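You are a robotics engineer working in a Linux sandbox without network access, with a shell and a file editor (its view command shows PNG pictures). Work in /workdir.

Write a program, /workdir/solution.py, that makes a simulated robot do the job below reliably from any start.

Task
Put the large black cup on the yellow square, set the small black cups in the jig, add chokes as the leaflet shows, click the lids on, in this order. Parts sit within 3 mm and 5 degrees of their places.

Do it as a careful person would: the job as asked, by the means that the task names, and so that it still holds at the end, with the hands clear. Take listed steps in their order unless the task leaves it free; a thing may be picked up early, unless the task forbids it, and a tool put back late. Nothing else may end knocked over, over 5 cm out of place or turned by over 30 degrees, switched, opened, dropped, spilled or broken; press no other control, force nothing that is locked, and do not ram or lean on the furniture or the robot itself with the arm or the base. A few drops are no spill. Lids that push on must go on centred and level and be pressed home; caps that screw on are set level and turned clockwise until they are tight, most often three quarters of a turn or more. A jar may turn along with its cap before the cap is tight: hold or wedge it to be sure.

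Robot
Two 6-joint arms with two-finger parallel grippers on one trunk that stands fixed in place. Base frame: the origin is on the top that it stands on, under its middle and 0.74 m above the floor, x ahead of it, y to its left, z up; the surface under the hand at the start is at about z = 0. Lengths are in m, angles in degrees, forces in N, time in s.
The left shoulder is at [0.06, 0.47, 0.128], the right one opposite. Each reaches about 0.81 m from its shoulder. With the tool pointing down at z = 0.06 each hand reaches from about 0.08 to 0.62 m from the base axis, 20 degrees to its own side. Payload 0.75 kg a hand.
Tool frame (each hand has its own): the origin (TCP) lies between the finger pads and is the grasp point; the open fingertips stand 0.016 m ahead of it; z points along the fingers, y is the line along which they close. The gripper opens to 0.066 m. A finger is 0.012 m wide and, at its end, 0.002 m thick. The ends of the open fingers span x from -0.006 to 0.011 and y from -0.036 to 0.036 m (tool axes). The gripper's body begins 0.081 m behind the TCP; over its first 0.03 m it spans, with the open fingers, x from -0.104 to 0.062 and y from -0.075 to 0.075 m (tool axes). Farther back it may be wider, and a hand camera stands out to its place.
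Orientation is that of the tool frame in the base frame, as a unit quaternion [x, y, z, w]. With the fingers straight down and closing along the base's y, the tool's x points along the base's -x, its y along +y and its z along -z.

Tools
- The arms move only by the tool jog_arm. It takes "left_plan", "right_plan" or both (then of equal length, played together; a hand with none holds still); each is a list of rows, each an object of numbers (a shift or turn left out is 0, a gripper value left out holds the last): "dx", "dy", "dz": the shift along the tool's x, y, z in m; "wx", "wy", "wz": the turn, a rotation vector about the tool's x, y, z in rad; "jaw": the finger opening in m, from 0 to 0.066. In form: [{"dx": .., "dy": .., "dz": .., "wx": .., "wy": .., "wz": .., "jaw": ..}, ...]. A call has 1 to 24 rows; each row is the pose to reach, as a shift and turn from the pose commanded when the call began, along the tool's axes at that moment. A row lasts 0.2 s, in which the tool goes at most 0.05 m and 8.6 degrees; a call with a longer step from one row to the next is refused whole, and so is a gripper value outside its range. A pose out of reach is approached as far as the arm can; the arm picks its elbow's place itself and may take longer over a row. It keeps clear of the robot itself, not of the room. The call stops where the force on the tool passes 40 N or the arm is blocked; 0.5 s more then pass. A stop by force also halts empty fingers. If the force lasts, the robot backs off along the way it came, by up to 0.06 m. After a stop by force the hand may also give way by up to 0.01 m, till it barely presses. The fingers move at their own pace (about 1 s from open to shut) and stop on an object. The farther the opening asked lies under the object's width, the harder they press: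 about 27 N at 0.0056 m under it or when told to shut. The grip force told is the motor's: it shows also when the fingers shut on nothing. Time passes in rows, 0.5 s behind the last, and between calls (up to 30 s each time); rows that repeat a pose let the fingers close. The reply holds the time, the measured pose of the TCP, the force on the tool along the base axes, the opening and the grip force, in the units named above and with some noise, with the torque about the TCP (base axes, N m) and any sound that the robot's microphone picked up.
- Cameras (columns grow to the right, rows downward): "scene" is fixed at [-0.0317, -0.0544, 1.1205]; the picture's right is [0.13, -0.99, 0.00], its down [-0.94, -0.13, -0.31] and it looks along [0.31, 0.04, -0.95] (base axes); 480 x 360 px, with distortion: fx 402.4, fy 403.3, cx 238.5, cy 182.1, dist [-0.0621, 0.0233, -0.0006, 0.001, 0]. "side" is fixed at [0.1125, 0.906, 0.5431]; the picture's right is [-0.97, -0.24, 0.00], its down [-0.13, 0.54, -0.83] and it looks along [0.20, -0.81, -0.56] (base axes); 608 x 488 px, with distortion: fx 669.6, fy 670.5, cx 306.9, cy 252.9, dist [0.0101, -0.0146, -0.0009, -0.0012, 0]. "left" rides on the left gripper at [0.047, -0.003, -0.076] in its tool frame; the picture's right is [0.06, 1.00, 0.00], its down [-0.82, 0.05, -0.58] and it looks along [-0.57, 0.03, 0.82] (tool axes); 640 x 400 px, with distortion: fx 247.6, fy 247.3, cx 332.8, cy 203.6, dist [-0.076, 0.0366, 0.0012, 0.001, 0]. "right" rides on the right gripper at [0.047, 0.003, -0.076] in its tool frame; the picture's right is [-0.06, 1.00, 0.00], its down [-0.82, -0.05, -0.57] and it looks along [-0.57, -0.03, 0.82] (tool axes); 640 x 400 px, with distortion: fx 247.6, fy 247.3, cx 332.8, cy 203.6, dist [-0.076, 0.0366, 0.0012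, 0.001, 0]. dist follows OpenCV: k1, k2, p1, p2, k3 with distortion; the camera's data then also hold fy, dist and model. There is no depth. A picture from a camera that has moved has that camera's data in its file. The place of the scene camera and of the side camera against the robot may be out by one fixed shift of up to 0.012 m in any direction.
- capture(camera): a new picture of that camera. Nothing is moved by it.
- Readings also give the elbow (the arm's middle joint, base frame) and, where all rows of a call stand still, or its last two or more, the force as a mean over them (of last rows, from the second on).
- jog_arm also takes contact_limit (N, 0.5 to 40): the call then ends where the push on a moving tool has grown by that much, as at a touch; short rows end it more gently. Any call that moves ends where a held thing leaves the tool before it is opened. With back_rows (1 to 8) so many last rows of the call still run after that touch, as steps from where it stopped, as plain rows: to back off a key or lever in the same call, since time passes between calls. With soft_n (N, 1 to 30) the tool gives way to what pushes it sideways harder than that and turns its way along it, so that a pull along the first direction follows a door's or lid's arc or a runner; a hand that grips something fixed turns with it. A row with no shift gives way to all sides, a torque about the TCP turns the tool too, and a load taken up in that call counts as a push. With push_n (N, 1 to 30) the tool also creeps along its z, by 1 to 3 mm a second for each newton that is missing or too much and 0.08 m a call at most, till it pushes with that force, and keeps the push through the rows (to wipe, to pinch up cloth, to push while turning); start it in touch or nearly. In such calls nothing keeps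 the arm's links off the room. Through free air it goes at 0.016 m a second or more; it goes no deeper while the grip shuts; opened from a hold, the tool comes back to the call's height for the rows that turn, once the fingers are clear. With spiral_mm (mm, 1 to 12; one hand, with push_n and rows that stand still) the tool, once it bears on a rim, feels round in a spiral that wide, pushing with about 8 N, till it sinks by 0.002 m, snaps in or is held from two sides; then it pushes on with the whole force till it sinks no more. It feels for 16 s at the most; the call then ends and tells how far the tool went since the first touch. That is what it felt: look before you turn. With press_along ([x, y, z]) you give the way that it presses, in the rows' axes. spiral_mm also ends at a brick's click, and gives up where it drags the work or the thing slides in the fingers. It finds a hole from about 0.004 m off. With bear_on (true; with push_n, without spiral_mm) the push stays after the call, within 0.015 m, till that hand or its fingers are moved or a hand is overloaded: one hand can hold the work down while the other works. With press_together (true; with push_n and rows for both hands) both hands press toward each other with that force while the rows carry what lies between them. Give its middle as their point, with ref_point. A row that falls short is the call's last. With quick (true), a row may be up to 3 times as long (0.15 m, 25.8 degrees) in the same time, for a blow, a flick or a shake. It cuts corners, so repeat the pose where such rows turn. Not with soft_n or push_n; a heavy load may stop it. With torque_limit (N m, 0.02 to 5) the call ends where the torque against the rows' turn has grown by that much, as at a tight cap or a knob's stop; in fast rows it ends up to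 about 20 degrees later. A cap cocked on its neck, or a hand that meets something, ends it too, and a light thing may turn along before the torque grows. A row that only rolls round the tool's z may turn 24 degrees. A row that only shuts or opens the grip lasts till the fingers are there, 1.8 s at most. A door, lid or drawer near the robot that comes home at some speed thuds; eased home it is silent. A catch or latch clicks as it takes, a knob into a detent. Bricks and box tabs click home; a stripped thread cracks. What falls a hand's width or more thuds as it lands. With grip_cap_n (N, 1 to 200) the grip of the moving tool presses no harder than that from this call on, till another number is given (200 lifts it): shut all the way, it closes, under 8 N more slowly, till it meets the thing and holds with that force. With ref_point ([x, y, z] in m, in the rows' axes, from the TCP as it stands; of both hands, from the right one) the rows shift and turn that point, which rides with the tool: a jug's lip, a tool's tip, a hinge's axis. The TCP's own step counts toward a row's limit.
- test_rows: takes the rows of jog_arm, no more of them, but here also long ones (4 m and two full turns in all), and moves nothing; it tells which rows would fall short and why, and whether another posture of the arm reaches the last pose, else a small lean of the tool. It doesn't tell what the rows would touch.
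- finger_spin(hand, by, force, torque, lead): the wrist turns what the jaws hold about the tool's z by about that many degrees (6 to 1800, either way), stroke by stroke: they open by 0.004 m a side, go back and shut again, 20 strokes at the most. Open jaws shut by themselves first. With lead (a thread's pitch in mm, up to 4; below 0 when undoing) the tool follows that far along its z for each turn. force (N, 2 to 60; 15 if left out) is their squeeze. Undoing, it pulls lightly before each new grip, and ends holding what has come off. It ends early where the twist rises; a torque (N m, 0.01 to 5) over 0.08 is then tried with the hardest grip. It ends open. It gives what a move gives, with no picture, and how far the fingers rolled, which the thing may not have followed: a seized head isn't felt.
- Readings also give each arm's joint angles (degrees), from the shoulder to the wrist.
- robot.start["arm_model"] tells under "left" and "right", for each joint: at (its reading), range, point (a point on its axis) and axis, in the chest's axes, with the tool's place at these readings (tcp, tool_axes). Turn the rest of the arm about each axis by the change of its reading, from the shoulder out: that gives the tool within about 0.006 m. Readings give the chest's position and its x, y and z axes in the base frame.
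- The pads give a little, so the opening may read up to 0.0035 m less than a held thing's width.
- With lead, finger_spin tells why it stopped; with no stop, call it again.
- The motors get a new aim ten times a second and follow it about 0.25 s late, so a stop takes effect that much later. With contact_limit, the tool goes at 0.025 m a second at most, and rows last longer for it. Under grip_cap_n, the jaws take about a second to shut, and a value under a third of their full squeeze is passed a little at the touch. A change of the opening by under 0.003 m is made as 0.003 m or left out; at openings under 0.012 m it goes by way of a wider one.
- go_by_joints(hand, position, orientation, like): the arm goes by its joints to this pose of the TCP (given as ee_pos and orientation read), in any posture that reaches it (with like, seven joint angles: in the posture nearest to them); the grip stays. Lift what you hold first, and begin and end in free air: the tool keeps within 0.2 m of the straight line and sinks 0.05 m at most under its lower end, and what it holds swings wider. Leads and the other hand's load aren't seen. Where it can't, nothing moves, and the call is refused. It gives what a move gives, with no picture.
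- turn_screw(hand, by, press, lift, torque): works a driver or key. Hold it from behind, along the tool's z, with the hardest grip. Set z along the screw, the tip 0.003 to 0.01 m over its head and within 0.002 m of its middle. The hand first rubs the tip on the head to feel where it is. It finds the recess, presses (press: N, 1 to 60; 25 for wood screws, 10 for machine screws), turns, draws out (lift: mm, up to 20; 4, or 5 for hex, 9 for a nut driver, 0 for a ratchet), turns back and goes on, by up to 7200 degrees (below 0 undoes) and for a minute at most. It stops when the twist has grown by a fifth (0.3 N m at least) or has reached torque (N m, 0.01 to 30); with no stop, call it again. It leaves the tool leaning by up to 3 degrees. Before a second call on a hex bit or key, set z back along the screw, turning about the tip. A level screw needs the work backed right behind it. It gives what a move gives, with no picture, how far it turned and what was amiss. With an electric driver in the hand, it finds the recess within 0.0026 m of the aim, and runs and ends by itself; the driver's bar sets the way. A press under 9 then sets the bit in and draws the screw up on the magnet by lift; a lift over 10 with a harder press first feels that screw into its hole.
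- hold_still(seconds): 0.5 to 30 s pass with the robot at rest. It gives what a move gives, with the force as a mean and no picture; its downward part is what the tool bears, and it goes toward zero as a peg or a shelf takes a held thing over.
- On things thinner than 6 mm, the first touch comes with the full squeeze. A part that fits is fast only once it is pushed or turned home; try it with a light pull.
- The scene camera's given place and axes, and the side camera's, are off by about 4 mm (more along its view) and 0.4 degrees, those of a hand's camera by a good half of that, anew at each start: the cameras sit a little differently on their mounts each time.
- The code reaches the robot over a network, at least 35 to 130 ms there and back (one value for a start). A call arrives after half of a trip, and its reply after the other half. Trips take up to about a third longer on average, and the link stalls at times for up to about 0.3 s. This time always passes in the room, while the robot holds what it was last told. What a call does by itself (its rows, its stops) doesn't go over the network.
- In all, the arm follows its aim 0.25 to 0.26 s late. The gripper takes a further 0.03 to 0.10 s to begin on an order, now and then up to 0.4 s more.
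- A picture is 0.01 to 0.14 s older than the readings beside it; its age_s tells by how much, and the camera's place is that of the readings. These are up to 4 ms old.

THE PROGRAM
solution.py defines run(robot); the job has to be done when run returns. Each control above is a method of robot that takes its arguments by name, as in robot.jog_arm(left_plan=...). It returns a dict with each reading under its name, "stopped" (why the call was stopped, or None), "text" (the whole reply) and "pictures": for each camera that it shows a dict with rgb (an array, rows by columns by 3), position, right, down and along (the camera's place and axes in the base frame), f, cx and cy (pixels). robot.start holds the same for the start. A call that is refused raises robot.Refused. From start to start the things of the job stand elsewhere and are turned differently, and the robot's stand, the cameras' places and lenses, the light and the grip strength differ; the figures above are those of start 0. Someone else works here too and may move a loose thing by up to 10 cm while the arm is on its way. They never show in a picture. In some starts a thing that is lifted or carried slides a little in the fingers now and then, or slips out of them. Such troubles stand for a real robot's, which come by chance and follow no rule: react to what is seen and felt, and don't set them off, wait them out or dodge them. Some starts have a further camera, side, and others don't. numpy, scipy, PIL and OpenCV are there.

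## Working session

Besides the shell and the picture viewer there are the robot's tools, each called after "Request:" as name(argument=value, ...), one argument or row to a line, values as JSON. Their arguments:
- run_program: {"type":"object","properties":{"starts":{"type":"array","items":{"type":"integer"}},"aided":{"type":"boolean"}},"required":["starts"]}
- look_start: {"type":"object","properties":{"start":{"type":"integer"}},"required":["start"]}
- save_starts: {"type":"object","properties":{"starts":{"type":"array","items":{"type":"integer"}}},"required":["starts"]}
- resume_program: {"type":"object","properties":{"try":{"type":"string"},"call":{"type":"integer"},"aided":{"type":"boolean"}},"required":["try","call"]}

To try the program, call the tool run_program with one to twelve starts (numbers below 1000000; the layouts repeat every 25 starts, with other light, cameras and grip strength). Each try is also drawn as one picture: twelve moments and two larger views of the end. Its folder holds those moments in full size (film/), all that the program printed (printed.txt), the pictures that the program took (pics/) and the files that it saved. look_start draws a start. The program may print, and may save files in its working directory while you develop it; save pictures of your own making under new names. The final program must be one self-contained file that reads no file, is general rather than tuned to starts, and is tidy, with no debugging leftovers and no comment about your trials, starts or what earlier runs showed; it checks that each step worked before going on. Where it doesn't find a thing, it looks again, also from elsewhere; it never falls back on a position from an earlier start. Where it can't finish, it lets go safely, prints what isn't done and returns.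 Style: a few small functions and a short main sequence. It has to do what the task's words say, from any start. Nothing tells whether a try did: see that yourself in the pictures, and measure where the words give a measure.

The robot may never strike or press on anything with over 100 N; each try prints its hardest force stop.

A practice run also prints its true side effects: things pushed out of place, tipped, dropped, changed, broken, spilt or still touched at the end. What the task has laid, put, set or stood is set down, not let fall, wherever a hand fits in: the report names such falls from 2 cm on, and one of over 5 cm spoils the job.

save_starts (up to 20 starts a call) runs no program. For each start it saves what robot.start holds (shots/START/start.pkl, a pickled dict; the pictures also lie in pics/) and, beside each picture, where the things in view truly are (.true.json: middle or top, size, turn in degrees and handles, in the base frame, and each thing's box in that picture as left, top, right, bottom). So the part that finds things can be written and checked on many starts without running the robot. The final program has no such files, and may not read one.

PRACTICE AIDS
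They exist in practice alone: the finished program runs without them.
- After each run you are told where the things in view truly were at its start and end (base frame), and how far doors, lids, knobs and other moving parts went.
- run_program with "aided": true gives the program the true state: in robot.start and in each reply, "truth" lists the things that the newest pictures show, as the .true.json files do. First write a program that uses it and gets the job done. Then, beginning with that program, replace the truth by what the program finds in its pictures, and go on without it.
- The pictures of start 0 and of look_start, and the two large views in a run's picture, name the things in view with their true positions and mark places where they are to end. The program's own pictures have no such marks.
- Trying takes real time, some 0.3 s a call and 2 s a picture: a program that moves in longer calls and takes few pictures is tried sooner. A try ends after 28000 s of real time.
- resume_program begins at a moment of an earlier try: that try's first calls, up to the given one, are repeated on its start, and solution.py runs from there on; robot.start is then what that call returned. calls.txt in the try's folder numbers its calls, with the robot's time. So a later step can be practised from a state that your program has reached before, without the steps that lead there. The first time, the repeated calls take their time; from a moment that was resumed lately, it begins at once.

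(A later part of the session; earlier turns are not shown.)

```bash
cd /workdir && cat src/c_things.py src/d_arm.py
```

```text
# ---------------------------------------------------------------- the things of the job

ON_TABLE = (0.006, 0.006, 0.0015, 0.005, 0.005, 1e-5)       # doubts about a pose, by shift and turn
IN_HAND = (0.003, 0.003, 0.002, 0.02, 0.02, 1e-5)
IN_NEST = (0.002, 0.002, 0.004, 0.03, 0.03, 1e-5)


@dataclass(frozen=True)
class Shape:
    """A kind of round part, with its origin in the middle of its foot."""
    name: str
    radius: float
    height: float
    face: float         # height of the face that shows from above
    paint: str
    rings: tuple        # round edges: radius, height, facing up (1) or down (-1) or seen all round (0), outward sign
    tips: float         # height of the fingertips in a grip
    span: float         # opening in a grip
    wide: float         # opening on the way down
    aside: float = 0.0  # distance of the grip from the axis

    def top(self):
        """Points on the face that shows from above."""
        return np.vstack([circle(0.6 * self.radius, self.face, 7), circle(0.82 * self.radius, self.face, 11)])

    def spots(self, view, places, least=0.6, shown=0.8):
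        """Poses at which such a part seems to stand, the clearest first."""
        outside = np.stack([circle(self.radius + 0.007, z, 16) for z in (0, self.face)], 1)
        scores = view.match(view.paint(self.paint), self.top(), outside, places, shown)
        found = []
        while len(scores) and scores.max() > least:
            near = np.linalg.norm(places - places[scores.argmax()], axis=1) < 1.6 * self.radius
            found.append((scores.max(), frame(at=places[near & (scores > scores.max() - 0.04)].mean(0))))
            scores[near] = 0
        return found

    def contrast(self, view, guess):
        """An image that falls from the part to its surroundings."""
        if self.paint == "cream":
            own = np.ma.median(np.ma.masked_invalid(view.colours(apply(guess, self.top()))), 0).filled(1.5)
            return -0.4 * np.tanh(np.linalg.norm(view.rgb - own, axis=2))
        return view.chroma if self.paint == "vivid" else -np.sqrt(view.grey + 0.02)

    def outline(self, view, pose):
        """The points of the round edges that show in the view, with the outward direction at each."""
        eye, radial, rows = apply(inv(pose), view.pose[:3, 3]), circle(1, 0, 64), []
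        for radius, z, cap, sign in self.rings:
            points = circle(radius, z, 64)
            shown = np.isfinite(sample(view.grey, view.pixels(apply(pose, points))))
            rows.append(np.c_[points, sign * radial][shown & (cap * (eye[2] - z) * ((eye - points) * radial).sum(1) <= 0)])
        return np.hsplit(np.vstack(rows), 2)

    def fit(self, view, guess, doubt):
        """The part's pose in this view, and the share of its outline that agrees with it."""
        image, least = self.contrast(view, guess), 0.05
        pixel = np.linalg.norm(apply(guess, (0, 0, self.face)) - view.pose[:3, 3]) / view.focal[0]
        across = np.linspace(-1, 1, 13)
        for scale in (1.5, 0.5):
            shifts = scale * np.array(doubt[:3]) * grid(across, across, (-1, -0.5, 0, 0.5, 1))
            points, outward = self.outline(view, guess)
            step = outward * max(pixel, scale * doubt[0] / 10)
            inner, outer = (sample(image, view.pixels(apply(guess, shifts[:, None] + points + sign * step))) for sign in (-1, 1))
            votes = np.nan_to_num(np.clip((inner - outer) / (3 * least), 0, 1)).sum(1)
            guess = guess @ frame(at=shifts[np.argmax(votes - 2 * ((shifts / doubt[:3])**2).sum(1))])

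        def measure(pose, reach):
            points, outward = self.outline(view, pose)
            return [view.edges(image, pose, points, np.cross((0, 0, 1), outward), outward, reach, least)]
        pose, edges = view.fit(guess, measure, doubt, (3, 2, 2), 1.5 if self.paint == "vivid" else 1.0)
        self.__dict__["edges"] = edges  #D
        return pose, len(edges[0]) / max(len(self.outline(view, pose)[0]), 24)


LARGE_CUP = Shape("large cup", 0.065, 0.125, 0.125, "pitch", ((0.0615, 0.125, 0, 1), (0.064, 0.125, 0, 1)),
                  0.105, 0.0035, 0.03, 0.0628)
CUP = Shape("small cup", 0.026, 0.036, 0.036, "black", ((0.026, 0.036, 0, 1), (0.026, 0, -1, 1)), 0.021, 0.0503, 0.066)
CHOKE = Shape("choke", 0.0215, 0.022, 0.021, "vivid", ((0.0208, 0.0205, 1, 1), (0.0208, 0.0015, -1, 1)), 0.016, 0.042, 0.066)
LID = Shape("lid", 0.026, 0.023, 0.009, "cream", ((0.026, 0.009, 0, 1), (0.0057, 0.023, 0, -1)),
            0.0125, 0.0175, 0.045)


@dataclass(eq=False)
class Part:
    shape: Shape
    pose: np.ndarray
    colour: str = ""

    def __str__(self):
        return f"{self.colour} {self.shape.name}".strip()


PLATE_TOP, PLATE_HALF, NEST_PITCH = 0.006, 0.1, 0.09
BAND_RADIUS, NEST_RADIUS, NEST_HEIGHT, NEST_FLOOR = 0.041, 0.0326, 0.0113, 0.002


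class Jig:
    """The jig's pose, with its origin on the plate, and its nests by colour."""

    def __init__(self, pose, nests):
        self.pose, self.nests = pose, nests

    @classmethod
    def find(cls, view):
        """The jig, where the view shows four bands of four colours; else None."""
        middles = grid((-NEST_PITCH / 2, NEST_PITCH / 2), (-NEST_PITCH / 2, NEST_PITCH / 2))
        band = circle(BAND_RADIUS - 0.004, 0, 12)
        image = cv2.dilate(view.paint("vivid"), np.ones((3, 3)))
        score, pose = view.best_match(image, np.vstack(middles[:, None] + band), np.vstack(middles[:, None] + 0.5 * band),
                                      TABLE[np.linalg.norm(TABLE[:, :2] - (0.3, 0), axis=1) < 0.3] + (0, 0, PLATE_TOP),
                                      np.arange(-40, 41, 10) * RAD)
        nests = {view.colour_name(apply(pose, middle + band)): middle for middle in middles}
        note("jig", score, mm(pose[:3, 3]), list(nests))  #D
        return cls(pose, nests) if score > 0.5 and len(nests) == 4 else None

    def nest(self, colour, pose=None):
        return (self.pose if pose is None else pose) @ frame(at=self.nests[colour])

    def fit(self, view, doubt, reaches):
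        """The jig's pose as this view shows it, from the edges of the coloured bands."""
        tints = {colour: view.tint(colour) for colour in self.nests}
        radial = circle(1, 0, 64)

        def measure(pose, reach):
            eye, edges = apply(inv(pose), view.pose[:3, 3]), []
            for colour, middle in self.nests.items():
                for radius, sign in ((BAND_RADIUS, 1), (NEST_RADIUS, -1))[:1 + (reach < 4)]:
                    over = radius * radial + (eye - middle - radius * radial) * NEST_HEIGHT / eye[2]
                    rays = radial[np.linalg.norm(over[:, :2], axis=1) > NEST_RADIUS + 0.002 + 0.001 * sign]
                    edge = view.edges(tints[colour], pose, middle + radius * rays, np.cross((0, 0, 1), rays), sign * rays,
                                      reach, 0.1)
                    lit = sample(view.grey, edge[1] + 3 * edge[2]) > 0.55
                    edges.append([column[lit] for column in edge])
            return edges
        return view.fit(self.pose, measure, doubt, reaches)

    def slide(self, view, most):
        """Turn a view's pose so that the bands fall roughly where its picture has them."""
        slides = np.mgrid[-most:most + 1:2, -most:most + 1:2].reshape(2, -1).T
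        score = 0
        for colour in self.nests:
            band = view.pixels(apply(self.nest(colour), circle(BAND_RADIUS - 0.003, 0, 24)))
            tint = cv2.GaussianBlur(np.clip(np.nan_to_num(view.tint(colour)), 0, 0.4), (0, 0), most / 30)
            score = score + np.nan_to_num(sample(tint, band + slides[:, None])).sum(1)
        middle = view.pixels(self.pose[:3, 3]) - view.middle
        rays = [np.r_[pixel / view.focal, 1] for pixel in (middle, middle + slides[np.argmax(score)])]
        view.pose = view.pose @ frame(Rotation.align_vectors(rays[:1], rays[1:])[0].as_matrix())


SQUARE_HALF = 0.094


def square_sides(half, count):
    """Points round a square, and the directions along and out of its sides there."""
    side = np.c_[np.full(count, half), np.linspace(-0.85, 0.85, count) * half, np.zeros(count)]
    turns = [turn("z", k * np.pi / 2) for k in range(4)]
    return [np.vstack([apply(t, row) for t in turns]) for row in (side, np.tile((0, 1, 0), (count, 1)), np.tile((1, 0, 0), (count, 1)))]


def spot_square(view):
    return view.best_match(view.paint("yellow"), square_sides(SQUARE_HALF - 0.015, 5)[0], square_sides(SQUARE_HALF + 0.01, 5)[0],
                           TABLE[::3], np.arange(-40, 41, 10) * RAD)


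def fit_square(view, guess, doubt, reaches):
    image = view.tint("yellow")
    return view.fit(guess, lambda pose, reach: [view.edges(image, pose, *square_sides(SQUARE_HALF, 30), reach, 0.35)],
                    doubt, reaches)


LEAFLET_HALF, LEAFLET_DEPTH, LEAFLET_HEIGHT = 0.21, 0.193, 0.265


def leaflet_face(across, up):
    """Points on the leaflet, from the middle of its lower edge; it leans back along x."""
    return grid(up, across)[:, [0, 1, 0]] * (LEAFLET_DEPTH, LEAFLET_HALF, LEAFLET_HEIGHT)


def spot_leaflet(view):
    ends = grid((0.0, 0.02), (-LEAFLET_HALF - 0.02, LEAFLET_HALF + 0.02))
    return view.best_match(cv2.dilate(view.paint("white"), np.ones((3, 3))),
                           leaflet_face(np.linspace(-0.95, 0.95, 9), (0.03, 0.4, 0.75)),
                           np.vstack([grid((-0.012,), np.linspace(-0.19, 0.19, 9)), ends]),
                           TABLE[TABLE[:, 0] > 0.35][::3], np.arange(-20, 21, 4) * RAD)


# ---------------------------------------------------------------- arms

STIFFNESS = np.array([43, 265, 227, 10, 37, 10])        # of the joints, in N m per rad
FINGER = np.array([(0.014, -0.001, 0.018), (-0.002, -0.001, 0.018), (0.014, 0.003, 0.018), (-0.02, -0.001, -0.06),
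                   (0.019, 0.026, -0.03), (0.019, 0.06, -0.04), (-0.02, 0.06, -0.06)])


def gravity(q):
    """How hard gravity turns each joint, on a scale where 1 is the arm stretched out level."""
    pitch = q[1] + q[2]
    hand = np.sin(pitch + q[4] * np.cos(q[3]))
    outer = 0.8 * np.sin(pitch) + 0.2 * hand
    return np.array([0, 0.55 * np.sin(q[1]) + 0.45 * outer, outer, 0, hand, 0])


class Arm:
    """One arm. It learns its joints' sag and friction, and leads its aim by that much."""

    def __init__(self, robot, side):
        self.robot, self.side = robot, side
        self.offset = np.zeros(6)                       # true joint angle less its reading
        self.lead = RAD * np.array([[0, 0, 0, 0, 0, 0],                       # constant,
                                    [0, -1.4, -0.7, 0, -0.2, 0],              # times gravity,
                                    [0.28, 0.55, 0.44, 0.2, 0.15, 0.3]]).T    # times direction
        self.doubt = np.tile(np.diag([0.1, 0.4, 0.12])**2 * RAD**2, (6, 1, 1))
        self.way = np.zeros(6)                          # the direction in which each joint last turned
        self.aim = None                                 # commanded joint angles
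        self.load = np.zeros(3), 0.0                    # where a held weight hangs in the tool frame, and how much
        self.held, self.grip = None, None               # the part in the fingers, and its pose in the tool frame
        self.heard = ""
        self.read(robot.start)
        self.mount = self.given_mount = inv(self.pose) @ camera_pose(robot.start["pictures"][side])

    def read(self, reply):
        self.reply = reply  #D
        rot = Rotation.from_quat(reply[self.side + "_orientation"]).as_matrix()
        self.reading = joints(self.side, frame(rot, reply[self.side + "_ee_pos"]))
        self.width = reply[self.side + "_width"]
        self.heard += str(reply.get("heard") or "")

    @property
    def q(self):
        return self.reading + self.offset

    @property
    def pose(self):
        return forward(self.side, self.q)

    def bending(self, q, point, force):
        """How far the joints give under an upward force at a point of the tool frame."""
        heights = [apply(forward(self.side, q + 1e-4 * unit), point)[2] for unit in np.r_[np.zeros((1, 6)), np.eye(6)]]
        return force * (heights[1:] - heights[0]) / 1e-4 / STIFFNESS

    def led(self, q, way):
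        """The aim that brings the joints to q when they arrive turning this way."""
        carried = self.bending(q, *self.load) if self.load[1] else 0
        return q - self.offset + (self.lead * np.c_[np.ones(6), gravity(q), way]).sum(1) + carried

    def fix_aim(self):
        """Rows count from the commanded pose, so make that pose known by an absolute move on the spot."""
        self.aim, self.way = self.led(self.q, np.zeros(6)), np.zeros(6)
        pose = forward(self.side, self.aim)
        try:
            self.read(self.robot.go_by_joints(hand=self.side, position=pose[:3, 3].tolist(),
                                              orientation=Rotation.from_matrix(pose[:3, :3]).as_quat().tolist()))
        except self.robot.Refused as why:
            note("fix_aim refused", why)  #D
            self.aim = self.reading

    def send(self, aims, jaw=None):
        """Play joint aims as rows; a stopped call raises Trouble."""
        for first in range(0, len(aims), 24):
            back = inv(forward(self.side, self.aim))
            rows = [dict(zip(("dx", "dy", "dz", "wx", "wy", "wz"), untwist(back @ forward(self.side, aim)).tolist()),
                         **({} if jaw is None else {"jaw": jaw})) for aim in aims[first:first + 24]]
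            reply = self.robot.jog_arm(**{self.side + "_plan": rows})
            self.read(reply)
            self.aim = aims[first:first + 24][-1]
            record("jog", self)  #D
            if reply["stopped"]:
                self.fix_aim()
                raise Trouble(f"the {self.side} arm stopped: {reply['stopped']}")

    def follow(self, path, jaw=None, learn=True):
        """Go through joint angles, one set a row."""
        last, aims = self.q, [self.aim]
        for q in path:
            moving = abs(q - last) > 0.07 * RAD
            self.way = np.where(moving, np.sign(q - last), self.way)
            last = np.where(moving, q, last)
            aims.append(np.where(moving, self.led(q, self.way), aims[-1]))
        self.send(aims[1:] + aims[-1:], jaw)
        if learn:
            terms = np.c_[np.ones(6), gravity(last), self.way]
            for j in np.flatnonzero(aims[-1] != aims[0]):
                self.doubt[j] += np.diag([0.05, 0, 0.02])**2 * RAD**2
                spread = self.doubt[j] @ terms[j]
                gain = spread / (terms[j] @ spread + (0.12 * RAD)**2)
                self.lead[j] += gain * np.clip(last[j] - self.q[j], -RAD, RAD)
                self.doubt[j] -= np.outer(gain, spread)

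    def run(self, path, step=0.03, jaw=None):
        """Follow a finely given path of joint angles, easing in and out, by at most step a row."""
        poses = [forward(self.side, q) for q in path]
        moves = np.array([untwist(inv(one) @ other) for one, other in zip(poses, poses[1:])]).reshape(-1, 2, 3)
        rows = np.r_[0, np.cumsum((np.linalg.norm(moves, axis=2) / (step, 5.5 * RAD)).max(1) + 1e-6)]
        count = int(np.ceil(1.57 * rows[-1]))
        marks = rows[-1] * (0.5 - 0.5 * np.cos(np.pi * np.arange(1, count + 1) / count))
        self.follow(np.array([np.interp(marks, rows, angles) for angles in np.transpose(path)]).T, jaw)

    def glide(self, goal, step=0.015, jaw=None):
        """Go straight to a tool pose nearby."""
        start = self.pose
        move = untwist(inv(start) @ goal)
        self.run([joints(self.side, start @ twist(move * part), 15 * RAD) for part in np.linspace(0, 1, 12)], step, jaw)

    def lower(self, goal, step=0.004):
        """Sink toward a tool pose and on until something bears the tool; gives how far above the goal that is."""
        for height in np.arange(self.pose[2, 3] - goal[2, 3] - step, -0.02, -step):
            self.follow([joints(self.side, shift(z=height) @ goal)], learn=False)
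            if self.pose[2, 3] - goal[2, 3] - height > 0.006:
                break
        return self.pose[2, 3] - goal[2, 3]

    def press(self, q, force):
        """From the joint angles q, bear straight down on what is under the fingertips."""
        give = self.bending(q, TIPS, -force)
        self.way = np.sign(give) * (abs(give) > 0.2 * RAD)
        goal = self.led(q, self.way) + give
        self.send(list(np.linspace(self.aim, goal, 4)[[1, 2, 3, 3]]))

    def ease(self):
        """Stay, but stop pushing."""
        self.way = np.zeros(6)
        self.send(list(np.linspace(self.aim, self.led(self.q, self.way), 5)[1:]))

    def set_jaw(self, jaw):
        self.send([self.aim] * 3, jaw)

    def outlines(self):
        """Boxes round the foot, the upper arm, the forearm and the hand."""
        elbow, wrist, tool = links(self.side, self.q)
        cube = 0.035 * grid((-1, 1), (-1, 1), (-1, 1))
        ends = [SHOULDER[self.side] + cube, elbow[:3, 3] + 1.5 * cube, wrist[:3, 3] + cube]
        hand = np.vstack([grid((-0.03, 0.05), (-0.08, 0.08), (-0.12, -0.06)), grid((-0.12,), (-0.035, 0.035), (-0.16, -0.08)),
                          grid((0,), (-0.04, 0.04), (0.02,))])
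        foot = np.vstack([circle(0.105, -0.125, 8), circle(0.06, 0, 8), grid((-0.2,), (-0.07, 0.07), (-0.125, -0.06))])
        return [SHOULDER[self.side] + foot, np.vstack(ends[:2]), np.vstack(ends[1:]), np.vstack([ends[2], apply(tool, hand)])]

    def look(self):
        reply = self.robot.capture(camera=self.side)
        picture = reply["pictures"][self.side]
        self.reading = joints(self.side, camera_pose(picture) @ inv(self.given_mount))
        fingers = [apply(self.pose, (FINGER + (0, self.width / 2, 0)) * (1, sign, 1)) for sign in (1, -1)]
        view = View(picture, self.pose @ self.mount, fingers)
        record("look", self, view, truth=reply.get("truth"))  #D
        return view


def calibrate(arms, jig, sightings):
    """Fit joint offsets, camera mounts and the jig's pose to the band edges in the hands' pictures."""
    doubt = np.r_[[0.02, 0.02, 0.0005, 5 * RAD],
                  np.tile(np.r_[RAD * np.array([0.7, 0.7, 0.7, 2, 2, 3]), [0.002] * 3, [0.3 * RAD] * 3], 2)]
    rough = jig.pose

    def misses(scaled):
        x = scaled * doubt
        jig.pose = rough @ shift(*x[:3]) @ turn("z", x[3])
        for arm, own in zip(arms, x[4:].reshape(2, 12)):
            arm.offset, arm.mount = own[:6], arm.given_mount @ twist(own[6:])
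        out = [scaled]
        for arm, reading, view, (points, found, normals) in sightings:
            view.pose = forward(arm.side, reading + arm.offset) @ arm.mount
            out.append(0.3 * ((view.pixels(apply(jig.pose, points)) - found) * normals).sum(1))
        return np.concatenate(out)
    left = misses(least_squares(misses, np.zeros(len(doubt)), loss="soft_l1").x)[len(doubt):] / 0.3
    return np.median(abs(left))
```

```bash
cd /workdir && cat src/e_plan.py src/f_cell.py
```

```text
# ---------------------------------------------------------------- planning

# The hand as balls (x, y, z, radius) in the tool frame; obstacles as upright cylinders (x, y, radius, top).
FINGER_BALLS = np.array([(0.005, 0.001, 0.012, 0.005), (0.004, 0.003, -0.002, 0.009), (0.002, 0.008, -0.025, 0.016),
                         (0, 0.012, -0.055, 0.024)])
BODY_BALLS = np.array([(0, 0.055, -0.095, 0.028), (0, -0.055, -0.095, 0.028), (0, 0, -0.105, 0.045), (0.048, 0, -0.085, 0.022),
                       (-0.078, 0, -0.115, 0.037), (0, 0, -0.2, 0.05)])
ROBOT_FEET = [(0, 0, 0.05, 0.1), (0, 0, 0.025, 0.25)] + [(x, y, radius, top) for x, y, _ in SHOULDER.values()
                                                        for radius, top in ((0.105, 0.006), (0.065, 0.16))]
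WALL_X, WALL_Y = 0.76, -0.7


def clearance(side, q, jaw, obstacles, cargo=np.zeros((0, 4))):
    """The least gap between the hand, with what it carries, and the obstacles."""
    finger = FINGER_BALLS + (0, jaw / 2, 0, 0)
    balls = np.vstack([finger, finger * (1, -1, 1, 1), BODY_BALLS, cargo])
    middles = apply(forward(side, q), balls[:, :3])
    beside = np.linalg.norm(middles[:, None, :2] - obstacles[:, :2], axis=2) - obstacles[:, 2]
    above = middles[:, 2:] - obstacles[:, 3]
    gaps = np.hypot(beside.clip(0), above.clip(0)) + np.maximum(beside, above).clip(None, 0)
    return (np.minimum(gaps.min(1), np.minimum(WALL_X - middles[:, 0], middles[:, 1] - WALL_Y)) - balls[:, 3]).min()


def crowding(gap):
    return np.inf if gap < 0.004 else (max(0.02 - gap, 0) / 0.008)**2


def strain(q):
    """How awkward a posture is; infinite beyond what the joints do well."""
    waist, lean, bend, roll, pitch, spin = q / RAD
    if lean > 67 or not 24 < bend < 160 or abs(roll) > 100 or not 14 < pitch < 120 or abs(spin) > 160:
        return np.inf
    return (max(55 - bend, 0) / 22)**2 + (max(30 - pitch, 0) / 12)**2 + 0.3 * (spin / 90)**2 + 0.3 * (roll / 60)**2


def best_turn(side, place, hold, shape, obstacles):
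    """The cost and the tool pose of the best way round to hold a part at a place; hold is the tool in the part's frame."""
    best = np.inf, None
    for yaw in bearing(side, place) + np.arange(-165, 180, 15) * RAD:
        tool = frame(at=place[:3, 3]) @ turn("z", yaw) @ hold
        postures = [joints(side, shift(z=rise) @ tool) for rise in (0, 0.035)]
        cost = max(map(strain, postures))
        if cost < best[0]:
            cost += crowding(min(clearance(side, q, shape.wide, obstacles) for q in postures))
            best = min(best, (cost, tool), key=lambda option: option[0])
    return best


@dataclass
class Move:
    """How one arm takes a part and sets it down: the tool poses at both ends."""
    cost: float
    arm: Arm = None
    take: np.ndarray = None
    leave: np.ndarray = None


def plan_move(arms, shape, start, goal, obstacles):
    """The easiest move of an upright part from one place to another."""
    best = Move(np.inf)
    tilts = (0, 10, 20, 30, 40, 48, 55) if shape.aside else (0, 8, 15, 22, 29, 35)
    for arm, tilt, aside in product(arms, tilts, {shape.aside, -shape.aside}):
        lead = shape.aside and (shape.height - shape.tips) * np.tan(tilt * RAD) * 0.6
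        hold = shift(lead, aside, shape.tips + 0.004 * np.sin(tilt * RAD)) @ facing(0, tilt * RAD) @ frame(at=-TIPS)
        cost, tools = (tilt / 18)**2, []
        for place in (start, goal):
            if cost < best.cost:
                more, tool = best_turn(arm.side, place, hold, shape, obstacles)
                cost, tools = cost + more, tools + [tool]
        if cost < best.cost:
            best = Move(cost, arm, *tools)
    return best


def plan_path(side, start, goal, jaw, obstacles, cargo):
    """Joint angles from start to a tool pose: up, across and down, no higher than keeps it clear."""
    ends, options = (forward(side, start), goal), []
    for rise, pull in product((0, 0.02, 0.04, 0.07, 0.1, 0.14, 0.18), (0, 0.08)):
        top = max(end[2, 3] for end in ends) + rise
        raised = [shift(-pull * np.cos(bearing(side, end)), -pull * np.sin(bearing(side, end)), top - end[2, 3]) @ end
                  for end in ends]
        corners = [start] + [joints(side, pose, 24 * RAD) for pose in raised + [goal]]
        path = np.vstack([np.linspace(one, other, 2 + int(abs(other - one).max() / (2.5 * RAD)))
                          for one, other in zip(corners, corners[1:])])
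        gaps = np.array([clearance(side, q, jaw, obstacles, cargo) for q in path])
        gap = gaps.min() + max(0.02 - min(gaps[0], gaps[-1]), 0)
        options.append((crowding(gap) + 10 * rise + 10 * pull, path))
        if gap > 0.02:
            break
    cost, path = min(options, key=lambda option: option[0])
    if np.isinf(cost):
        raise Trouble(f"no clear way for the {side} arm")
    return path


# ---------------------------------------------------------------- the work cell

# Views for an arm to calibrate on: turn toward the middle, tilt, camera height, roll.
JIG_VIEWS = ((20, 10, 0.2, 0), (-10, 25, 0.24, 0), (-20, 5, 0.27, 10), (50, 35, 0.18, 0), (60, 15, 0.18, -10),
             (110, 25, 0.2, 0), (70, 10, 0.3, 0))
# Places for an arm to search from: turn toward the middle, distance from the shoulder.
LOOKOUTS = ((65, 0.42), (0, 0.3), (35, 0.42), (95, 0.36), (70, 0.24), (35, 0.24), (-20, 0.24))


def inward(arm):
    return -1 if arm.side == "left" else 1


def lookout(arm, angle, radius):
    x, y, _ = SHOULDER[arm.side]
    return shift(x, y) @ turn("z", inward(arm) * angle * RAD) @ shift(radius, 0, 0.25) @ facing(0, 12 * RAD)


def eye_on(arm, place, height, tool):
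    """The tool pose, turned like tool, whose camera looks at a place from this height, clear of the fingers."""
    ray = tool[:3, :3] @ (-0.27, 0, 0.96)
    return frame(tool[:3, :3], place[:3, 3] + ray * height / ray[2] - tool[:3, :3] @ arm.mount[:3, 3])


class Cell:
    """The arms, and what is known of the things on the table."""

    def __init__(self, robot):
        self.robot = robot
        self.arms = [Arm(robot, side) for side in SHOULDER]
        self.scene_pose = camera_pose(robot.start["pictures"]["scene"])
        self.jig = self.square = self.leaflet = None
        self.loose = []                                 # parts on the table
        self.stacks = {colour: [] for colour in HUES}   # parts in each nest
        self.ghosts = []                                # parts that a close look did not confirm

    def obstacles(self, *but):
        """Cylinders round everything but the parts and nests named."""
        found = ROBOT_FEET + [(*part.pose[:2, 3], part.shape.radius, part.pose[2, 3] + part.shape.height)
                              for part in self.loose if part not in but]
        if self.leaflet is not None:
            face = apply(self.leaflet @ shift(0.022), leaflet_face(np.linspace(-0.92, 0.92, 14), np.linspace(0, 0.9, 7)))
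            found += [(x, y, 0.025, z + 0.03) for x, y, z in face]
        for colour, stack in self.stacks.items():
            if self.jig and colour not in but:
                top = max([PLATE_TOP + NEST_HEIGHT] + [part.pose[2, 3] + part.shape.height for part in stack])
                found.append((*self.jig.nest(colour)[:2, 3], CUP.radius if stack else NEST_RADIUS, top))
        return np.array(found)

    def travel(self, arm, goal, jaw=None):
        """Bring a hand to a pose by a clear way, with the other arm parked."""
        for other in self.arms:
            if other is not arm and apart(other.pose, lookout(other, 0, 0.24)) > 0.1:
                self.park(other)
        self.swing(arm, goal, jaw)

    def swing(self, arm, goal, jaw=None):
        cargo = np.zeros((0, 4))
        if arm.held:
            shape = arm.held.shape
            rims = apply(arm.grip, np.vstack([circle(shape.radius, z, 12) for z in (0, shape.face)]))
            cargo = np.c_[rims, np.zeros(len(rims))]
        arm.run(plan_path(arm.side, arm.q, goal, max(arm.width, jaw or 0), self.obstacles(), cargo), jaw=jaw)

    def park(self, arm):
        self.swing(arm, lookout(arm, 0, 0.24))

    def look_at(self, arm, place, height):
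        """A view of a place from a hand's camera, as steep as the arm allows."""
        obstacles, options = self.obstacles(), []
        for aside, tilt in product(np.arange(-60, 61, 20), np.arange(0, 61, 10)):
            tool = eye_on(arm, place, height, facing(bearing(arm.side, place) + aside * RAD, tilt * RAD))
            q = joints(arm.side, tool)
            options.append((strain(q) + crowding(clearance(arm.side, q, 0.066, obstacles) - 0.015) + (tilt / 25)**2, tool))
        self.travel(arm, min(options, key=lambda option: option[0])[1], 0.066)
        return arm.look()

    def scene(self):
        reply = self.robot.capture(camera="scene")
        view = View(reply["pictures"]["scene"], self.scene_pose, [box for arm in self.arms for box in arm.outlines()])
        record("scene", self.arms[0], view, hidden=[box for arm in self.arms for box in arm.outlines()], truth=reply.get("truth"))  #D
        return view

    def sweep(self):
        """Ever more views of the table: from the scene camera, then from place to place with each hand."""
        yield self.scene()
        for (angle, radius), arm in product(LOOKOUTS, self.arms):
            self.travel(arm, lookout(arm, angle, radius), 0.066)
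            yield self.scene()
            yield arm.look()

    def find_fixtures(self):
        """Find the jig and the leaflet roughly."""
        for view in self.sweep():
            self.jig = self.jig or Jig.find(view)
            score, pose = spot_leaflet(view)
            note("leaflet", score, mm(pose[:3, 3]), deg(untwist(pose)[5]))  #D
            if self.leaflet is None and score > 0.55:
                self.leaflet = pose
            if self.jig and self.leaflet is not None:
                return
        raise Trouble("the jig or the leaflet is not to be seen")

    def calibrate(self):
        """Show each hand's camera the jig from several sides, then fit the arms and the scene camera to it."""
        sightings = []
        for arm, (yaw, tilt, height, roll) in product(self.arms, JIG_VIEWS):
            tool = facing(inward(arm) * yaw * RAD, tilt * RAD) @ turn("x", -inward(arm) * roll * RAD)
            tool = eye_on(arm, self.jig.pose, height, tool)
            q = joints(arm.side, tool)
            if strain(q) < np.inf and clearance(arm.side, q, 0.066, self.obstacles()) > 0.04:
                self.travel(arm, tool, 0.066)
                view = arm.look()
                self.jig.slide(view, 60)
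                edges = self.jig.fit(view, [0.02] * 3 + [0.1] * 3, (10, 6, 4, 3, 2))[1]
                note(arm.side, yaw, len(edges[0]))  #D
                if len(edges[0]) > 100:
                    sightings.append((arm, arm.reading, view, edges))
        miss = calibrate(self.arms, self.jig, sightings)
        note("calibrated", miss, mm(self.jig.pose[:3, 3]), [(deg(a.offset), mm(a.mount[:3, 3])) for a in self.arms])  #D
        if miss > 0.6 or any(sum(seen[0] is arm for seen in sightings) < 3 for arm in self.arms):
            raise Trouble("the arms could not be calibrated on the jig")
        self.park(self.arms[1])
        view = self.scene()
        self.jig.slide(view, 12)
        self.scene_pose = view.pose
        score, pose = spot_leaflet(view)
        if score > 0.55:
            self.leaflet = pose

    def free(self, places, gap):
        """Which places are so far from all obstacles and from the jig's plate."""
        obstacles = self.obstacles()
        beside = np.linalg.norm(places[:, None, :2] - obstacles[:, :2], axis=2) - obstacles[:, 2]
        return (beside.min(1) > gap) & (abs(apply(inv(self.jig.pose), places)[:, :2]).max(1) > PLATE_HALF + gap)

    def missing(self, shape, colour=""):
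        """How many parts of this kind are not accounted for."""
        known = self.loose + sum(self.stacks.values(), [])
        return (4 if shape in (CUP, LID) else 1) - sum((part.shape, part.colour) == (shape, colour) for part in known)

    def notice(self, view):
        """Add the parts that the view shows and that are missing."""
        eye = view.pose[:3, 3]
        places = TABLE[(np.linalg.norm(TABLE - eye, axis=1) < 1.9 * eye[2]) & np.isfinite(sample(view.grey, view.pixels(TABLE)))]
        leaflet = cv2.convexHull(view.pixels(apply(self.leaflet, leaflet_face((-1, 0, 1), (0, 0.5, 1)))).astype(np.float32))
        for shape in (LARGE_CUP, CUP, CHOKE, LID):
            for score, spot in shape.spots(view, places, 0.5):
                face = apply(spot, shape.top())
                colour = view.colour_name(face) if shape is CHOKE else ""
                on_leaflet = cv2.pointPolygonTest(leaflet, view.pixels(face.mean(0)).tolist(), False) > 0
                ghost = sum(part.shape is shape and apart(part.pose, spot) < 0.02 for part in self.ghosts) > 1
                if self.missing(shape, colour) > 0 and self.free(spot[None, :3, 3], 0.45 * shape.radius)[0] and not (ghost or on_leaflet):
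                    pose, share = shape.fit(view, spot, ON_TABLE)
                    note("noticed" if share > 0.5 else "rejected", colour, shape.name, round(score, 2), round(share, 2), mm(pose[:2, 3]))  #D
                    if share > 0.5:
                        self.loose.append(Part(shape, frame(at=(*pose[:2, 3], 0)), colour))
        if self.square is None:
            score, pose = spot_square(view)
            note("square", round(score, 2), mm(pose[:2, 3]))  #D
            self.square = pose if score > 0.6 else None

    def take_stock(self):
        """Search until every part and the square are accounted for, or all lookouts are tried."""
        kinds = [(LARGE_CUP, ""), (CUP, ""), (LID, "")] + [(CHOKE, colour) for colour in HUES]
        views = self.sweep()
        while self.square is None or any(self.missing(*kind) > 0 for kind in kinds):
            view = next(views, None)
            if view is None:
                self.ghosts = []
                return
            self.notice(view)
```

```bash
cd /workdir && cat src/g_steps.py src/z_debug.py dev.py t14.py ed.py build.sh
```

```text
# ---------------------------------------------------------------- handling

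LARGE_CUP_WEIGHT, DROOP = 1.3, 1.8 * RAD        # held by its rim, it hangs this far off level
# Heights of a part's foot over the jig's plate: where it enters, where the fingers bring it, how much higher will do, where it ends.
SEATS = {CUP: (0.0113, 0.002, 0.004, 0.002), CHOKE: (0.038, 0.022, 0.008, 0.006), LID: (0.038, 0.033, 0.003, 0.032)}


def upright(pose):
    return frame(at=pose[:3, 3]) @ turn("z", np.arctan2(pose[1, 0], pose[0, 0]))


def locate(cell, part, view, within):
    """Measure where a loose part stands. If it has gone, forget it, note what the view shows instead and raise Trouble."""
    shape, steps = part.shape, np.arange(-within, within + 1e-6, 0.002)
    guesses = [pose for _, pose in shape.spots(view, part.pose[:3, 3] + grid(steps, steps), 0.3, 0.4)[:1]] or [part.pose]
    pose, share = shape.fit(view, guesses[0], ON_TABLE)
    log_fit("locate", part, pose, share)  #D
    if share < 0.4 or (part.colour and part.colour != view.colour_name(apply(pose, shape.top()))):
        cell.loose.remove(part)
        cell.ghosts.append(part)
        cell.notice(view)
        raise Trouble(f"the {part} is not where it was")
    part.pose = frame(at=pose[:3, 3])


def check_grip(arm, view):
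    """Measure how the held part sits in the fingers."""
    shape = arm.held.shape
    if abs(arm.width - shape.span) > (0.0025 if shape is LARGE_CUP else 0.004):
        raise Trouble(f"the {arm.held} is not in the fingers")
    pose, share = shape.fit(view, arm.pose @ arm.grip, IN_HAND)
    log_fit("grip", arm.held, pose, share, mm(untwist(inv(arm.pose @ arm.grip) @ pose)[:3]), deg(untwist(inv(arm.pose @ arm.grip) @ pose)[3:5]))  #D
    if share > 0.45:
        arm.grip = inv(arm.pose) @ pose


def pick(cell, part, move):
    """Come down on a part in stages, looking each time, and grip it."""
    arm, shape = move.arm, part.shape
    hold, over = inv(part.pose) @ move.take, shape.height - shape.tips
    cell.travel(arm, shift(z=over + 0.06) @ move.take, shape.wide)
    for stage, (rise, within) in enumerate(((over + 0.014, 0.03), (0, 0.006), (0, 0.004))):
        if stage < 2 or shape is not LARGE_CUP:
            locate(cell, part, arm.look(), within)
        if rise or np.linalg.norm((part.pose @ hold - arm.pose)[:3, 3]) > 0.0015:
            arm.glide(shift(z=rise) @ part.pose @ hold)
    log_err("pre", arm, part.pose @ hold)  #D
    cell.loose.remove(part)
    arm.held, arm.grip = part, inv(arm.pose) @ part.pose
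    arm.set_jaw(0.0)
    check_grip(arm, arm.look())
    if shape is LARGE_CUP:
        x, y, z = inv(arm.grip)[:3, 3]
        arm.grip = arm.grip @ shift(x, y, z) @ twist((0, 0, 0, *np.array([y, -x, 0]) / shape.aside * DROOP)) @ shift(-x, -y, -z)
        arm.load = arm.grip[:3, 3], LARGE_CUP_WEIGHT
    arm.glide(shift(z=0.02) @ arm.pose)


def bring(cell, arm, goal, entry, refit):
    """Carry the held part to just over its goal and line it up there; gives the tool pose that seats it.

    refit(view) measures the goal anew.
    """
    cell.travel(arm, shift(z=entry + 0.03) @ goal @ inv(arm.grip))
    for rise in (0.008, 0.005, 0.005, 0.005):
        view = arm.look()
        check_grip(arm, view)
        goal = refit(view)
        part = arm.pose @ arm.grip
        note("  line up", mm((part - goal)[:3, 3]))  #D
        if apart(part, goal) < 0.001 and part[2, 3] - goal[2, 3] < entry + 0.011:
            break
        arm.glide(shift(z=entry + rise) @ goal @ inv(arm.grip))
    return goal @ inv(arm.grip)


def let_go(arm):
    """Open the fingers and rise clear of the part."""
    part = arm.held
    part.pose = upright(arm.pose @ arm.grip)
    arm.held, arm.load = None, (np.zeros(3), 0.0)
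    arm.ease()
    arm.set_jaw(min(part.shape.span + 0.014, 0.066))
    arm.glide(shift(z=part.shape.height - part.shape.tips + 0.025) @ arm.pose, 0.01)


def set_down(cell, arm, goal):
    """Stand the held part on the table."""
    part = arm.held
    left = arm.lower(bring(cell, arm, goal, 0.006, lambda view: goal))
    note("  down", mm(left))  #D
    let_go(arm)
    part.pose = frame(at=(*part.pose[:2, 3], 0))
    cell.loose.append(part)


def local_nest(cell, view, colour):
    """A nest's pose as this view shows it."""
    pose, edges = cell.jig.fit(view, (0.003, 0.003, 0.002, 0.005, 0.005, 0.008), (8, 5, 3, 2))
    note("  jig", len(edges[0]), mm((cell.jig.nest(colour, pose) - cell.jig.nest(colour))[:3, 3]))  #D
    return cell.jig.nest(colour, pose if len(edges[0]) > 25 else None)


def click(arm):
    """Press the held lid ever harder until it snaps home."""
    q, arm.heard = arm.q, ""
    for force in range(6, 34, 3):
        arm.press(q, force)
        note("  press", force, mm((arm.pose - forward(arm.side, q))[:3, 3]), arm.reply.get(arm.side + "_mean force"), arm.heard)  #D
        if "snap" in arm.heard:
            return True
    return False


def insert(cell, arm, colour, tool):
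    """Put the held part into a nest; the tool pose tells which way round."""
    part = arm.held
    entry, rest, slack, end = SEATS[part.shape]
    seat = inv(cell.jig.nest(colour)) @ upright(tool @ arm.grip)
    seat[:3, 3] = 0, 0, rest
    for _ in range(3):
        goal = bring(cell, arm, cell.jig.nest(colour) @ seat, entry - rest, lambda view: local_nest(cell, view, colour) @ seat)
        arm.heard = ""
        left = arm.lower(goal)
        note("  down", mm(left), mm((arm.pose - goal)[:2, 3]))  #D
        if left < slack and (part.shape is not LID or "snap" in arm.heard or click(arm)):
            break
        arm.glide(shift(z=entry - rest + 0.015) @ goal)
    else:
        raise Trouble(f"the {part} does not go into the {colour} nest")
    let_go(arm)
    view = arm.look()
    nest = local_nest(cell, view, colour) @ shift(z=end)
    pose, share = part.shape.fit(view, nest, IN_NEST)
    log_fit("seated", part, pose, share, mm(untwist(inv(nest) @ pose)[:3]), deg(untwist(inv(nest) @ pose)[3:5]))  #D
    part.pose = cell.jig.nest(colour) @ shift(z=end)
    cell.stacks[colour].append(part)


def free_spots(cell, near):
    """Clear places on the table that both arms reach well, the best first."""
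    places = TABLE[::3][cell.free(TABLE[::3], 0.065)]
    reach = np.max([np.linalg.norm(places[:, :2] - shoulder[:2], axis=1) for shoulder in SHOULDER.values()], 0)
    order = np.argsort(reach + 0.2 * np.linalg.norm(places - near[:3, 3], axis=1))
    return [frame(at=place) for place in places[order[:400:20]]]


def relay(cell, part, goal, obstacles):
    """The first leg of a move by way of a clear place, for a part that no one arm brings to its goal with ease."""
    for spot in free_spots(cell, part.pose):
        first = plan_move(cell.arms, part.shape, part.pose, spot, obstacles)
        if first.cost < HARD and plan_move(cell.arms, part.shape, spot, goal, obstacles).cost < HARD:
            return first
    return None


def recover(cell):
    """After trouble: open and lift empty hands, and put back what a hand still holds."""
    for arm in cell.arms:
        if arm.held and abs(arm.width - arm.held.shape.span) > 0.004:
            arm.held, arm.load = None, (np.zeros(3), 0.0)
            arm.set_jaw(0.066)
        if arm.held:
            for spot in free_spots(cell, arm.pose):
                cost, tool = best_turn(arm.side, spot, inv(arm.grip), arm.held.shape, cell.obstacles())
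                if cost < HARD:
                    set_down(cell, arm, upright(tool @ arm.grip))
                    break
        elif arm.pose[2, 3] < 0.2:
            arm.glide(shift(z=0.05) @ arm.pose)


# ---------------------------------------------------------------- the job

HARD = 9        # the cost above which a move is better made in two


def measure_large_cup(cell, arm, cup):
    """The way from the large cup to the middle of the square; both from one picture, once they are close."""
    view = cell.look_at(arm, cell.square, 0.36)
    square, edges = fit_square(view, cell.square, (0.01, 0.01, 0.002, 0.003, 0.003, 0.1), (12, 8, 5, 3, 2))
    LOG[-1]["square"] = square  #D
    note("  square", len(edges[0]), mm(square[:3, 3]))  #D
    if len(edges[0]) < 30:
        cell.square = None
        raise Trouble("the yellow square is not where it seemed")
    cell.square = frame(at=(*square[:2, 3], 0)) @ turn("z", untwist(square)[5])
    if apart(cup.pose, square) > 0.04:
        view = cell.look_at(arm, cup.pose @ shift(z=LARGE_CUP.height), 0.22)
    locate(cell, cup, view, 0.04)
    return (square - cup.pose)[:2, 3]


def place_large_cup(cell):
    """One go at the large cup; true once it stands in the middle of the square."""
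    cup = next((part for part in cell.loose if part.shape is LARGE_CUP), None)
    if cup is None or cell.square is None:
        raise Trouble("the large cup or its square is not to be seen")
    arm = min(cell.arms, key=lambda arm: np.linalg.norm(SHOULDER[arm.side] - cell.square[:3, 3]))
    way = measure_large_cup(cell, arm, cup)
    note("large cup off", mm(way))  #D
    if np.linalg.norm(way) < 0.002:
        return True
    move = plan_move([arm], LARGE_CUP, cup.pose, cell.square, cell.obstacles(cup))
    if move.arm is None:
        raise Trouble("the large cup is out of reach")
    log_move(cup, move)  #D
    pick(cell, cup, move)
    set_down(cell, arm, shift(*way) @ cup.pose @ frame((move.leave @ inv(move.take))[:3, :3]))
    return False


def fill_nest(cell, shape, colour):
    """One go at the next part for a nest; true once it is in."""
    parts = [part for part in cell.loose if part.shape is shape and part.colour in ("", colour)]
    if not parts:
        raise Trouble(f"no {shape.name} for the {colour} nest is to be seen")
    goal = cell.jig.nest(colour) @ shift(z=SEATS[shape][1])
    move, part = min(((plan_move(cell.arms, shape, part.pose, goal, cell.obstacles(part, colour)), part) for part in parts),
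                     key=lambda option: option[0].cost)
    first = relay(cell, part, goal, cell.obstacles(part, colour)) if move.cost > HARD else None
    if first:
        log_move(part, first)  #D
        spot = first.leave @ inv(first.take) @ part.pose
        pick(cell, part, first)
        set_down(cell, first.arm, spot)
        return False
    if move.arm is None:
        raise Trouble(f"the {part} is out of reach")
    log_move(part, move, colour)  #D
    pick(cell, part, move)
    insert(cell, move.arm, colour, move.leave)
    return True


def persist(cell, step, *details):
    """Repeat a step, looking round again after trouble, until it tells that it is done."""
    trouble = Trouble("it does not come to rest in its place")
    for _ in range(8):
        try:
            cell.take_stock()
            if step(cell, *details):
                return
        except Trouble as why:
            trouble = why
            note("TROUBLE", why)  #D
            recover(cell)
    raise trouble


def hardest_first(cell, shape):
    """The nests, those farthest from the parts of this shape first."""
    places = [part.pose[:3, 3] for part in cell.loose if part.shape is shape] or [np.zeros(3)]
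    return sorted(cell.jig.nests, key=lambda colour: -apart(cell.jig.nest(colour), frame(at=np.mean(places, 0))))


def run(robot):
    cell = Cell(robot)
    try:
        for arm in cell.arms:
            arm.fix_aim()
            cell.park(arm)
        cell.find_fixtures()
        cell.calibrate()
        persist(cell, place_large_cup)
        for shape in (CUP, CHOKE, LID):
            for colour in hardest_first(cell, shape):
                persist(cell, fill_nest, shape, colour)
        for arm in cell.arms:
            cell.park(arm)
    except Trouble as why:
        print("Not done:", why)
    finally:  #D
        finish(cell)  #D


import pickle as _pk, time as _time
np.set_printoptions(precision=4, suppress=True, linewidth=170)
LOG = []
def note(*a):
    with open('notes.txt', 'a') as f: print(f"[{len(LOG)-1}]", *a, file=f)
def record(kind, arm, view=None, **kw):
    e = dict(kind=kind, side=arm.side, reading=arm.reading.copy(), aim=None if arm.aim is None else arm.aim.copy(), offset=arm.offset.copy(), mount=arm.mount.copy(), way=arm.way.copy(), width=arm.width,
             grip=None if arm.held is None else arm.grip.copy(), reply={k: v for k, v in arm.reply.items() if k not in ('pictures', 'arm_model', 'truth', 'text')}, **kw)
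    if view is not None:
        e['pic'] = {k: v for k, v in view.picture.items() if k != 'rgb'}; e['pose'] = view.pose.copy(); e['png'] = cv2.imencode('.png', view.picture['rgb'])[1].tobytes()
    LOG.append(e)
    if kind == 'jog' and arm.reply.get('heard'): note('heard', arm.reply['heard'])
def mm(v): return np.round(np.asarray(v) * 1000, 1)
def deg(v): return np.round(np.degrees(v), 1)
NAMES = {'large cup': 'large black cup', 'small cup': 'small black cup', 'lid': 'cream lid'}
def log_fit(what, part, pose, share, *more):
    e = LOG[-1]; e.setdefault('fits', []).append((what, part.shape.name, part.colour, pose.copy(), share))
    name = NAMES.get(part.shape.name, f'{part.colour} choke'); c = apply(pose, (0, 0, part.shape.height / 2))
    ts = [t for t in e.get('truth') or [] if t['name'] == name]; tr = ''
    if ts:
        t = min(ts, key=lambda t: np.linalg.norm(c - t['centre'])); tr = f"| vs truth {mm(c - t['centre'])} tilt {t.get('tilt')}"
    note(' ', what, part, mm(pose[:3, 3]), f'{share:.2f}', *more, tr)
def log_err(what, arm, goal): note(' ', what, mm(untwist(inv(goal) @ arm.pose)[:3]))
def log_move(part, move, *more):
    note('MOVE', part, *more, move.arm.side, f'cost {move.cost:.1f} tilt {np.degrees(np.arccos(-move.take[2, 2])):.0f}', deg(joints(move.arm.side, move.take)).round(), deg(joints(move.arm.side, move.leave)).round())
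def finish(cell):
    _pk.dump(LOG, open('log.pkl', 'wb'))
    note('cpu', round(_time.process_time()), 'clock', cell.arms[0].reply['clock'])
"""offline helpers"""
import sys,pickle,cv2,glob,numpy as np
import solution as S
from mont import mont
np.set_printoptions(precision=4, suppress=True, linewidth=170)
def rundir(run): return sorted(glob.glob(f'runs/{run}*'))[-1] if not str(run).startswith('runs') else run
def load(run): return pickle.load(open(rundir(run)+'/log.pkl','rb'))
def tool(e): return S.forward(e['side'],e['reading']+e['offset'])
def view(e,mask=True):
    w=e.get('width',e['reply'][e['side']+'_width'])
    f=[S.apply(tool(e),(S.FINGER+(0,w/2,0))*(1,s,1)) for s in(1,-1)] if e['kind']=='look' and mask else e.get('hidden',[]) if mask else []
    return S.View(dict(e['pic'],rgb=cv2.imdecode(np.frombuffer(e['png'],np.uint8),1)),e['pose'].copy(),f)
def tagged(L,t): return [e for e in L if e.get('tag')==t]
def draw(v,groups,centre=None,half=80,scale=5,gain=1.0,text=None):
    im=np.clip(v.picture['rgb'][...,::-1].astype(float)*gain,0,255).astype(np.uint8)
    if centre is None: x0=y0=0;out=cv2.resize(im,None,fx=scale,fy=scale,interpolation=cv2.INTER_CUBIC if scale>=1 else cv2.INTER_AREA)
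    else:
        x0,y0=int(centre[0]-half),int(centre[1]-half)
        out=cv2.warpAffine(im,np.array([[scale,0,-x0*scale+(scale-1)/2],[0,scale,-y0*scale+(scale-1)/2]],float),(int(2*half*scale),)*2,flags=cv2.INTER_CUBIC)
    for px,col in groups:
        for p in np.reshape(px,(-1,2)):
            if np.isfinite(p).all() and abs(p).max()<5000: cv2.circle(out,(int(round((p[0]-x0+.5)*scale-.5)),int(round((p[1]-y0+.5)*scale-.5))),1,col,-1)
    if text: cv2.putText(out,text,(3,14),0,0.5,(0,255,255),1)
    return out
SH={s.name:s for s in (S.LARGE_CUP,S.CUP,S.CHOKE,S.LID)}
def overlay(v,e): return [(v.pixels(S.apply(f[3],S.circle(r[0],r[1],40))),(0,255,255)) for f in e.get('fits',[]) for r in SH[f[1]].rings]
if __name__=='__main__':
    L=load(sys.argv[1]);cols=int(sys.argv[2]);sc=float(sys.argv[3]);ims=[]
    idx=[i for a in sys.argv[4:] for i in (range(int(a.split('-')[0]),int(a.split('-')[1])+1) if '-' in a else [int(a)])]
    for i in idx:
        if i<len(L) and 'png' in L[i]:
            v=view(L[i]);ims.append(draw(v,overlay(v,L[i]),scale=sc,text=f"{i} {L[i]['kind']} {L[i]['side']}"))
    mont(ims,'v/a.png',cols)
from dev import *
def crops(run,idx,cols,half=110,scale=2.2,gain=1.4,centre=(325,130)):
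    L=load(run);ims=[]
    for i in idx:
        e=L[i]
        if 'png' in e: v=view(e);ims.append(draw(v,overlay(v,e),centre,half,scale,gain=gain,text=str(i)))
    mont(ims,'v/a.png',cols)
if __name__=='__main__': crops(sys.argv[1],[int(a) for a in sys.argv[3:]],int(sys.argv[2]))
def sub(p,a,b):
    p='src/'+p if not p.startswith(('src','t','dev')) else p
    s=open(p).read();assert s.count(a)==1,(p,s.count(a),a);open(p,'w').write(s.replace(a,b))
#!/bin/sh
cat src/[a-y]_*.py src/z_debug.py > solution.py
```

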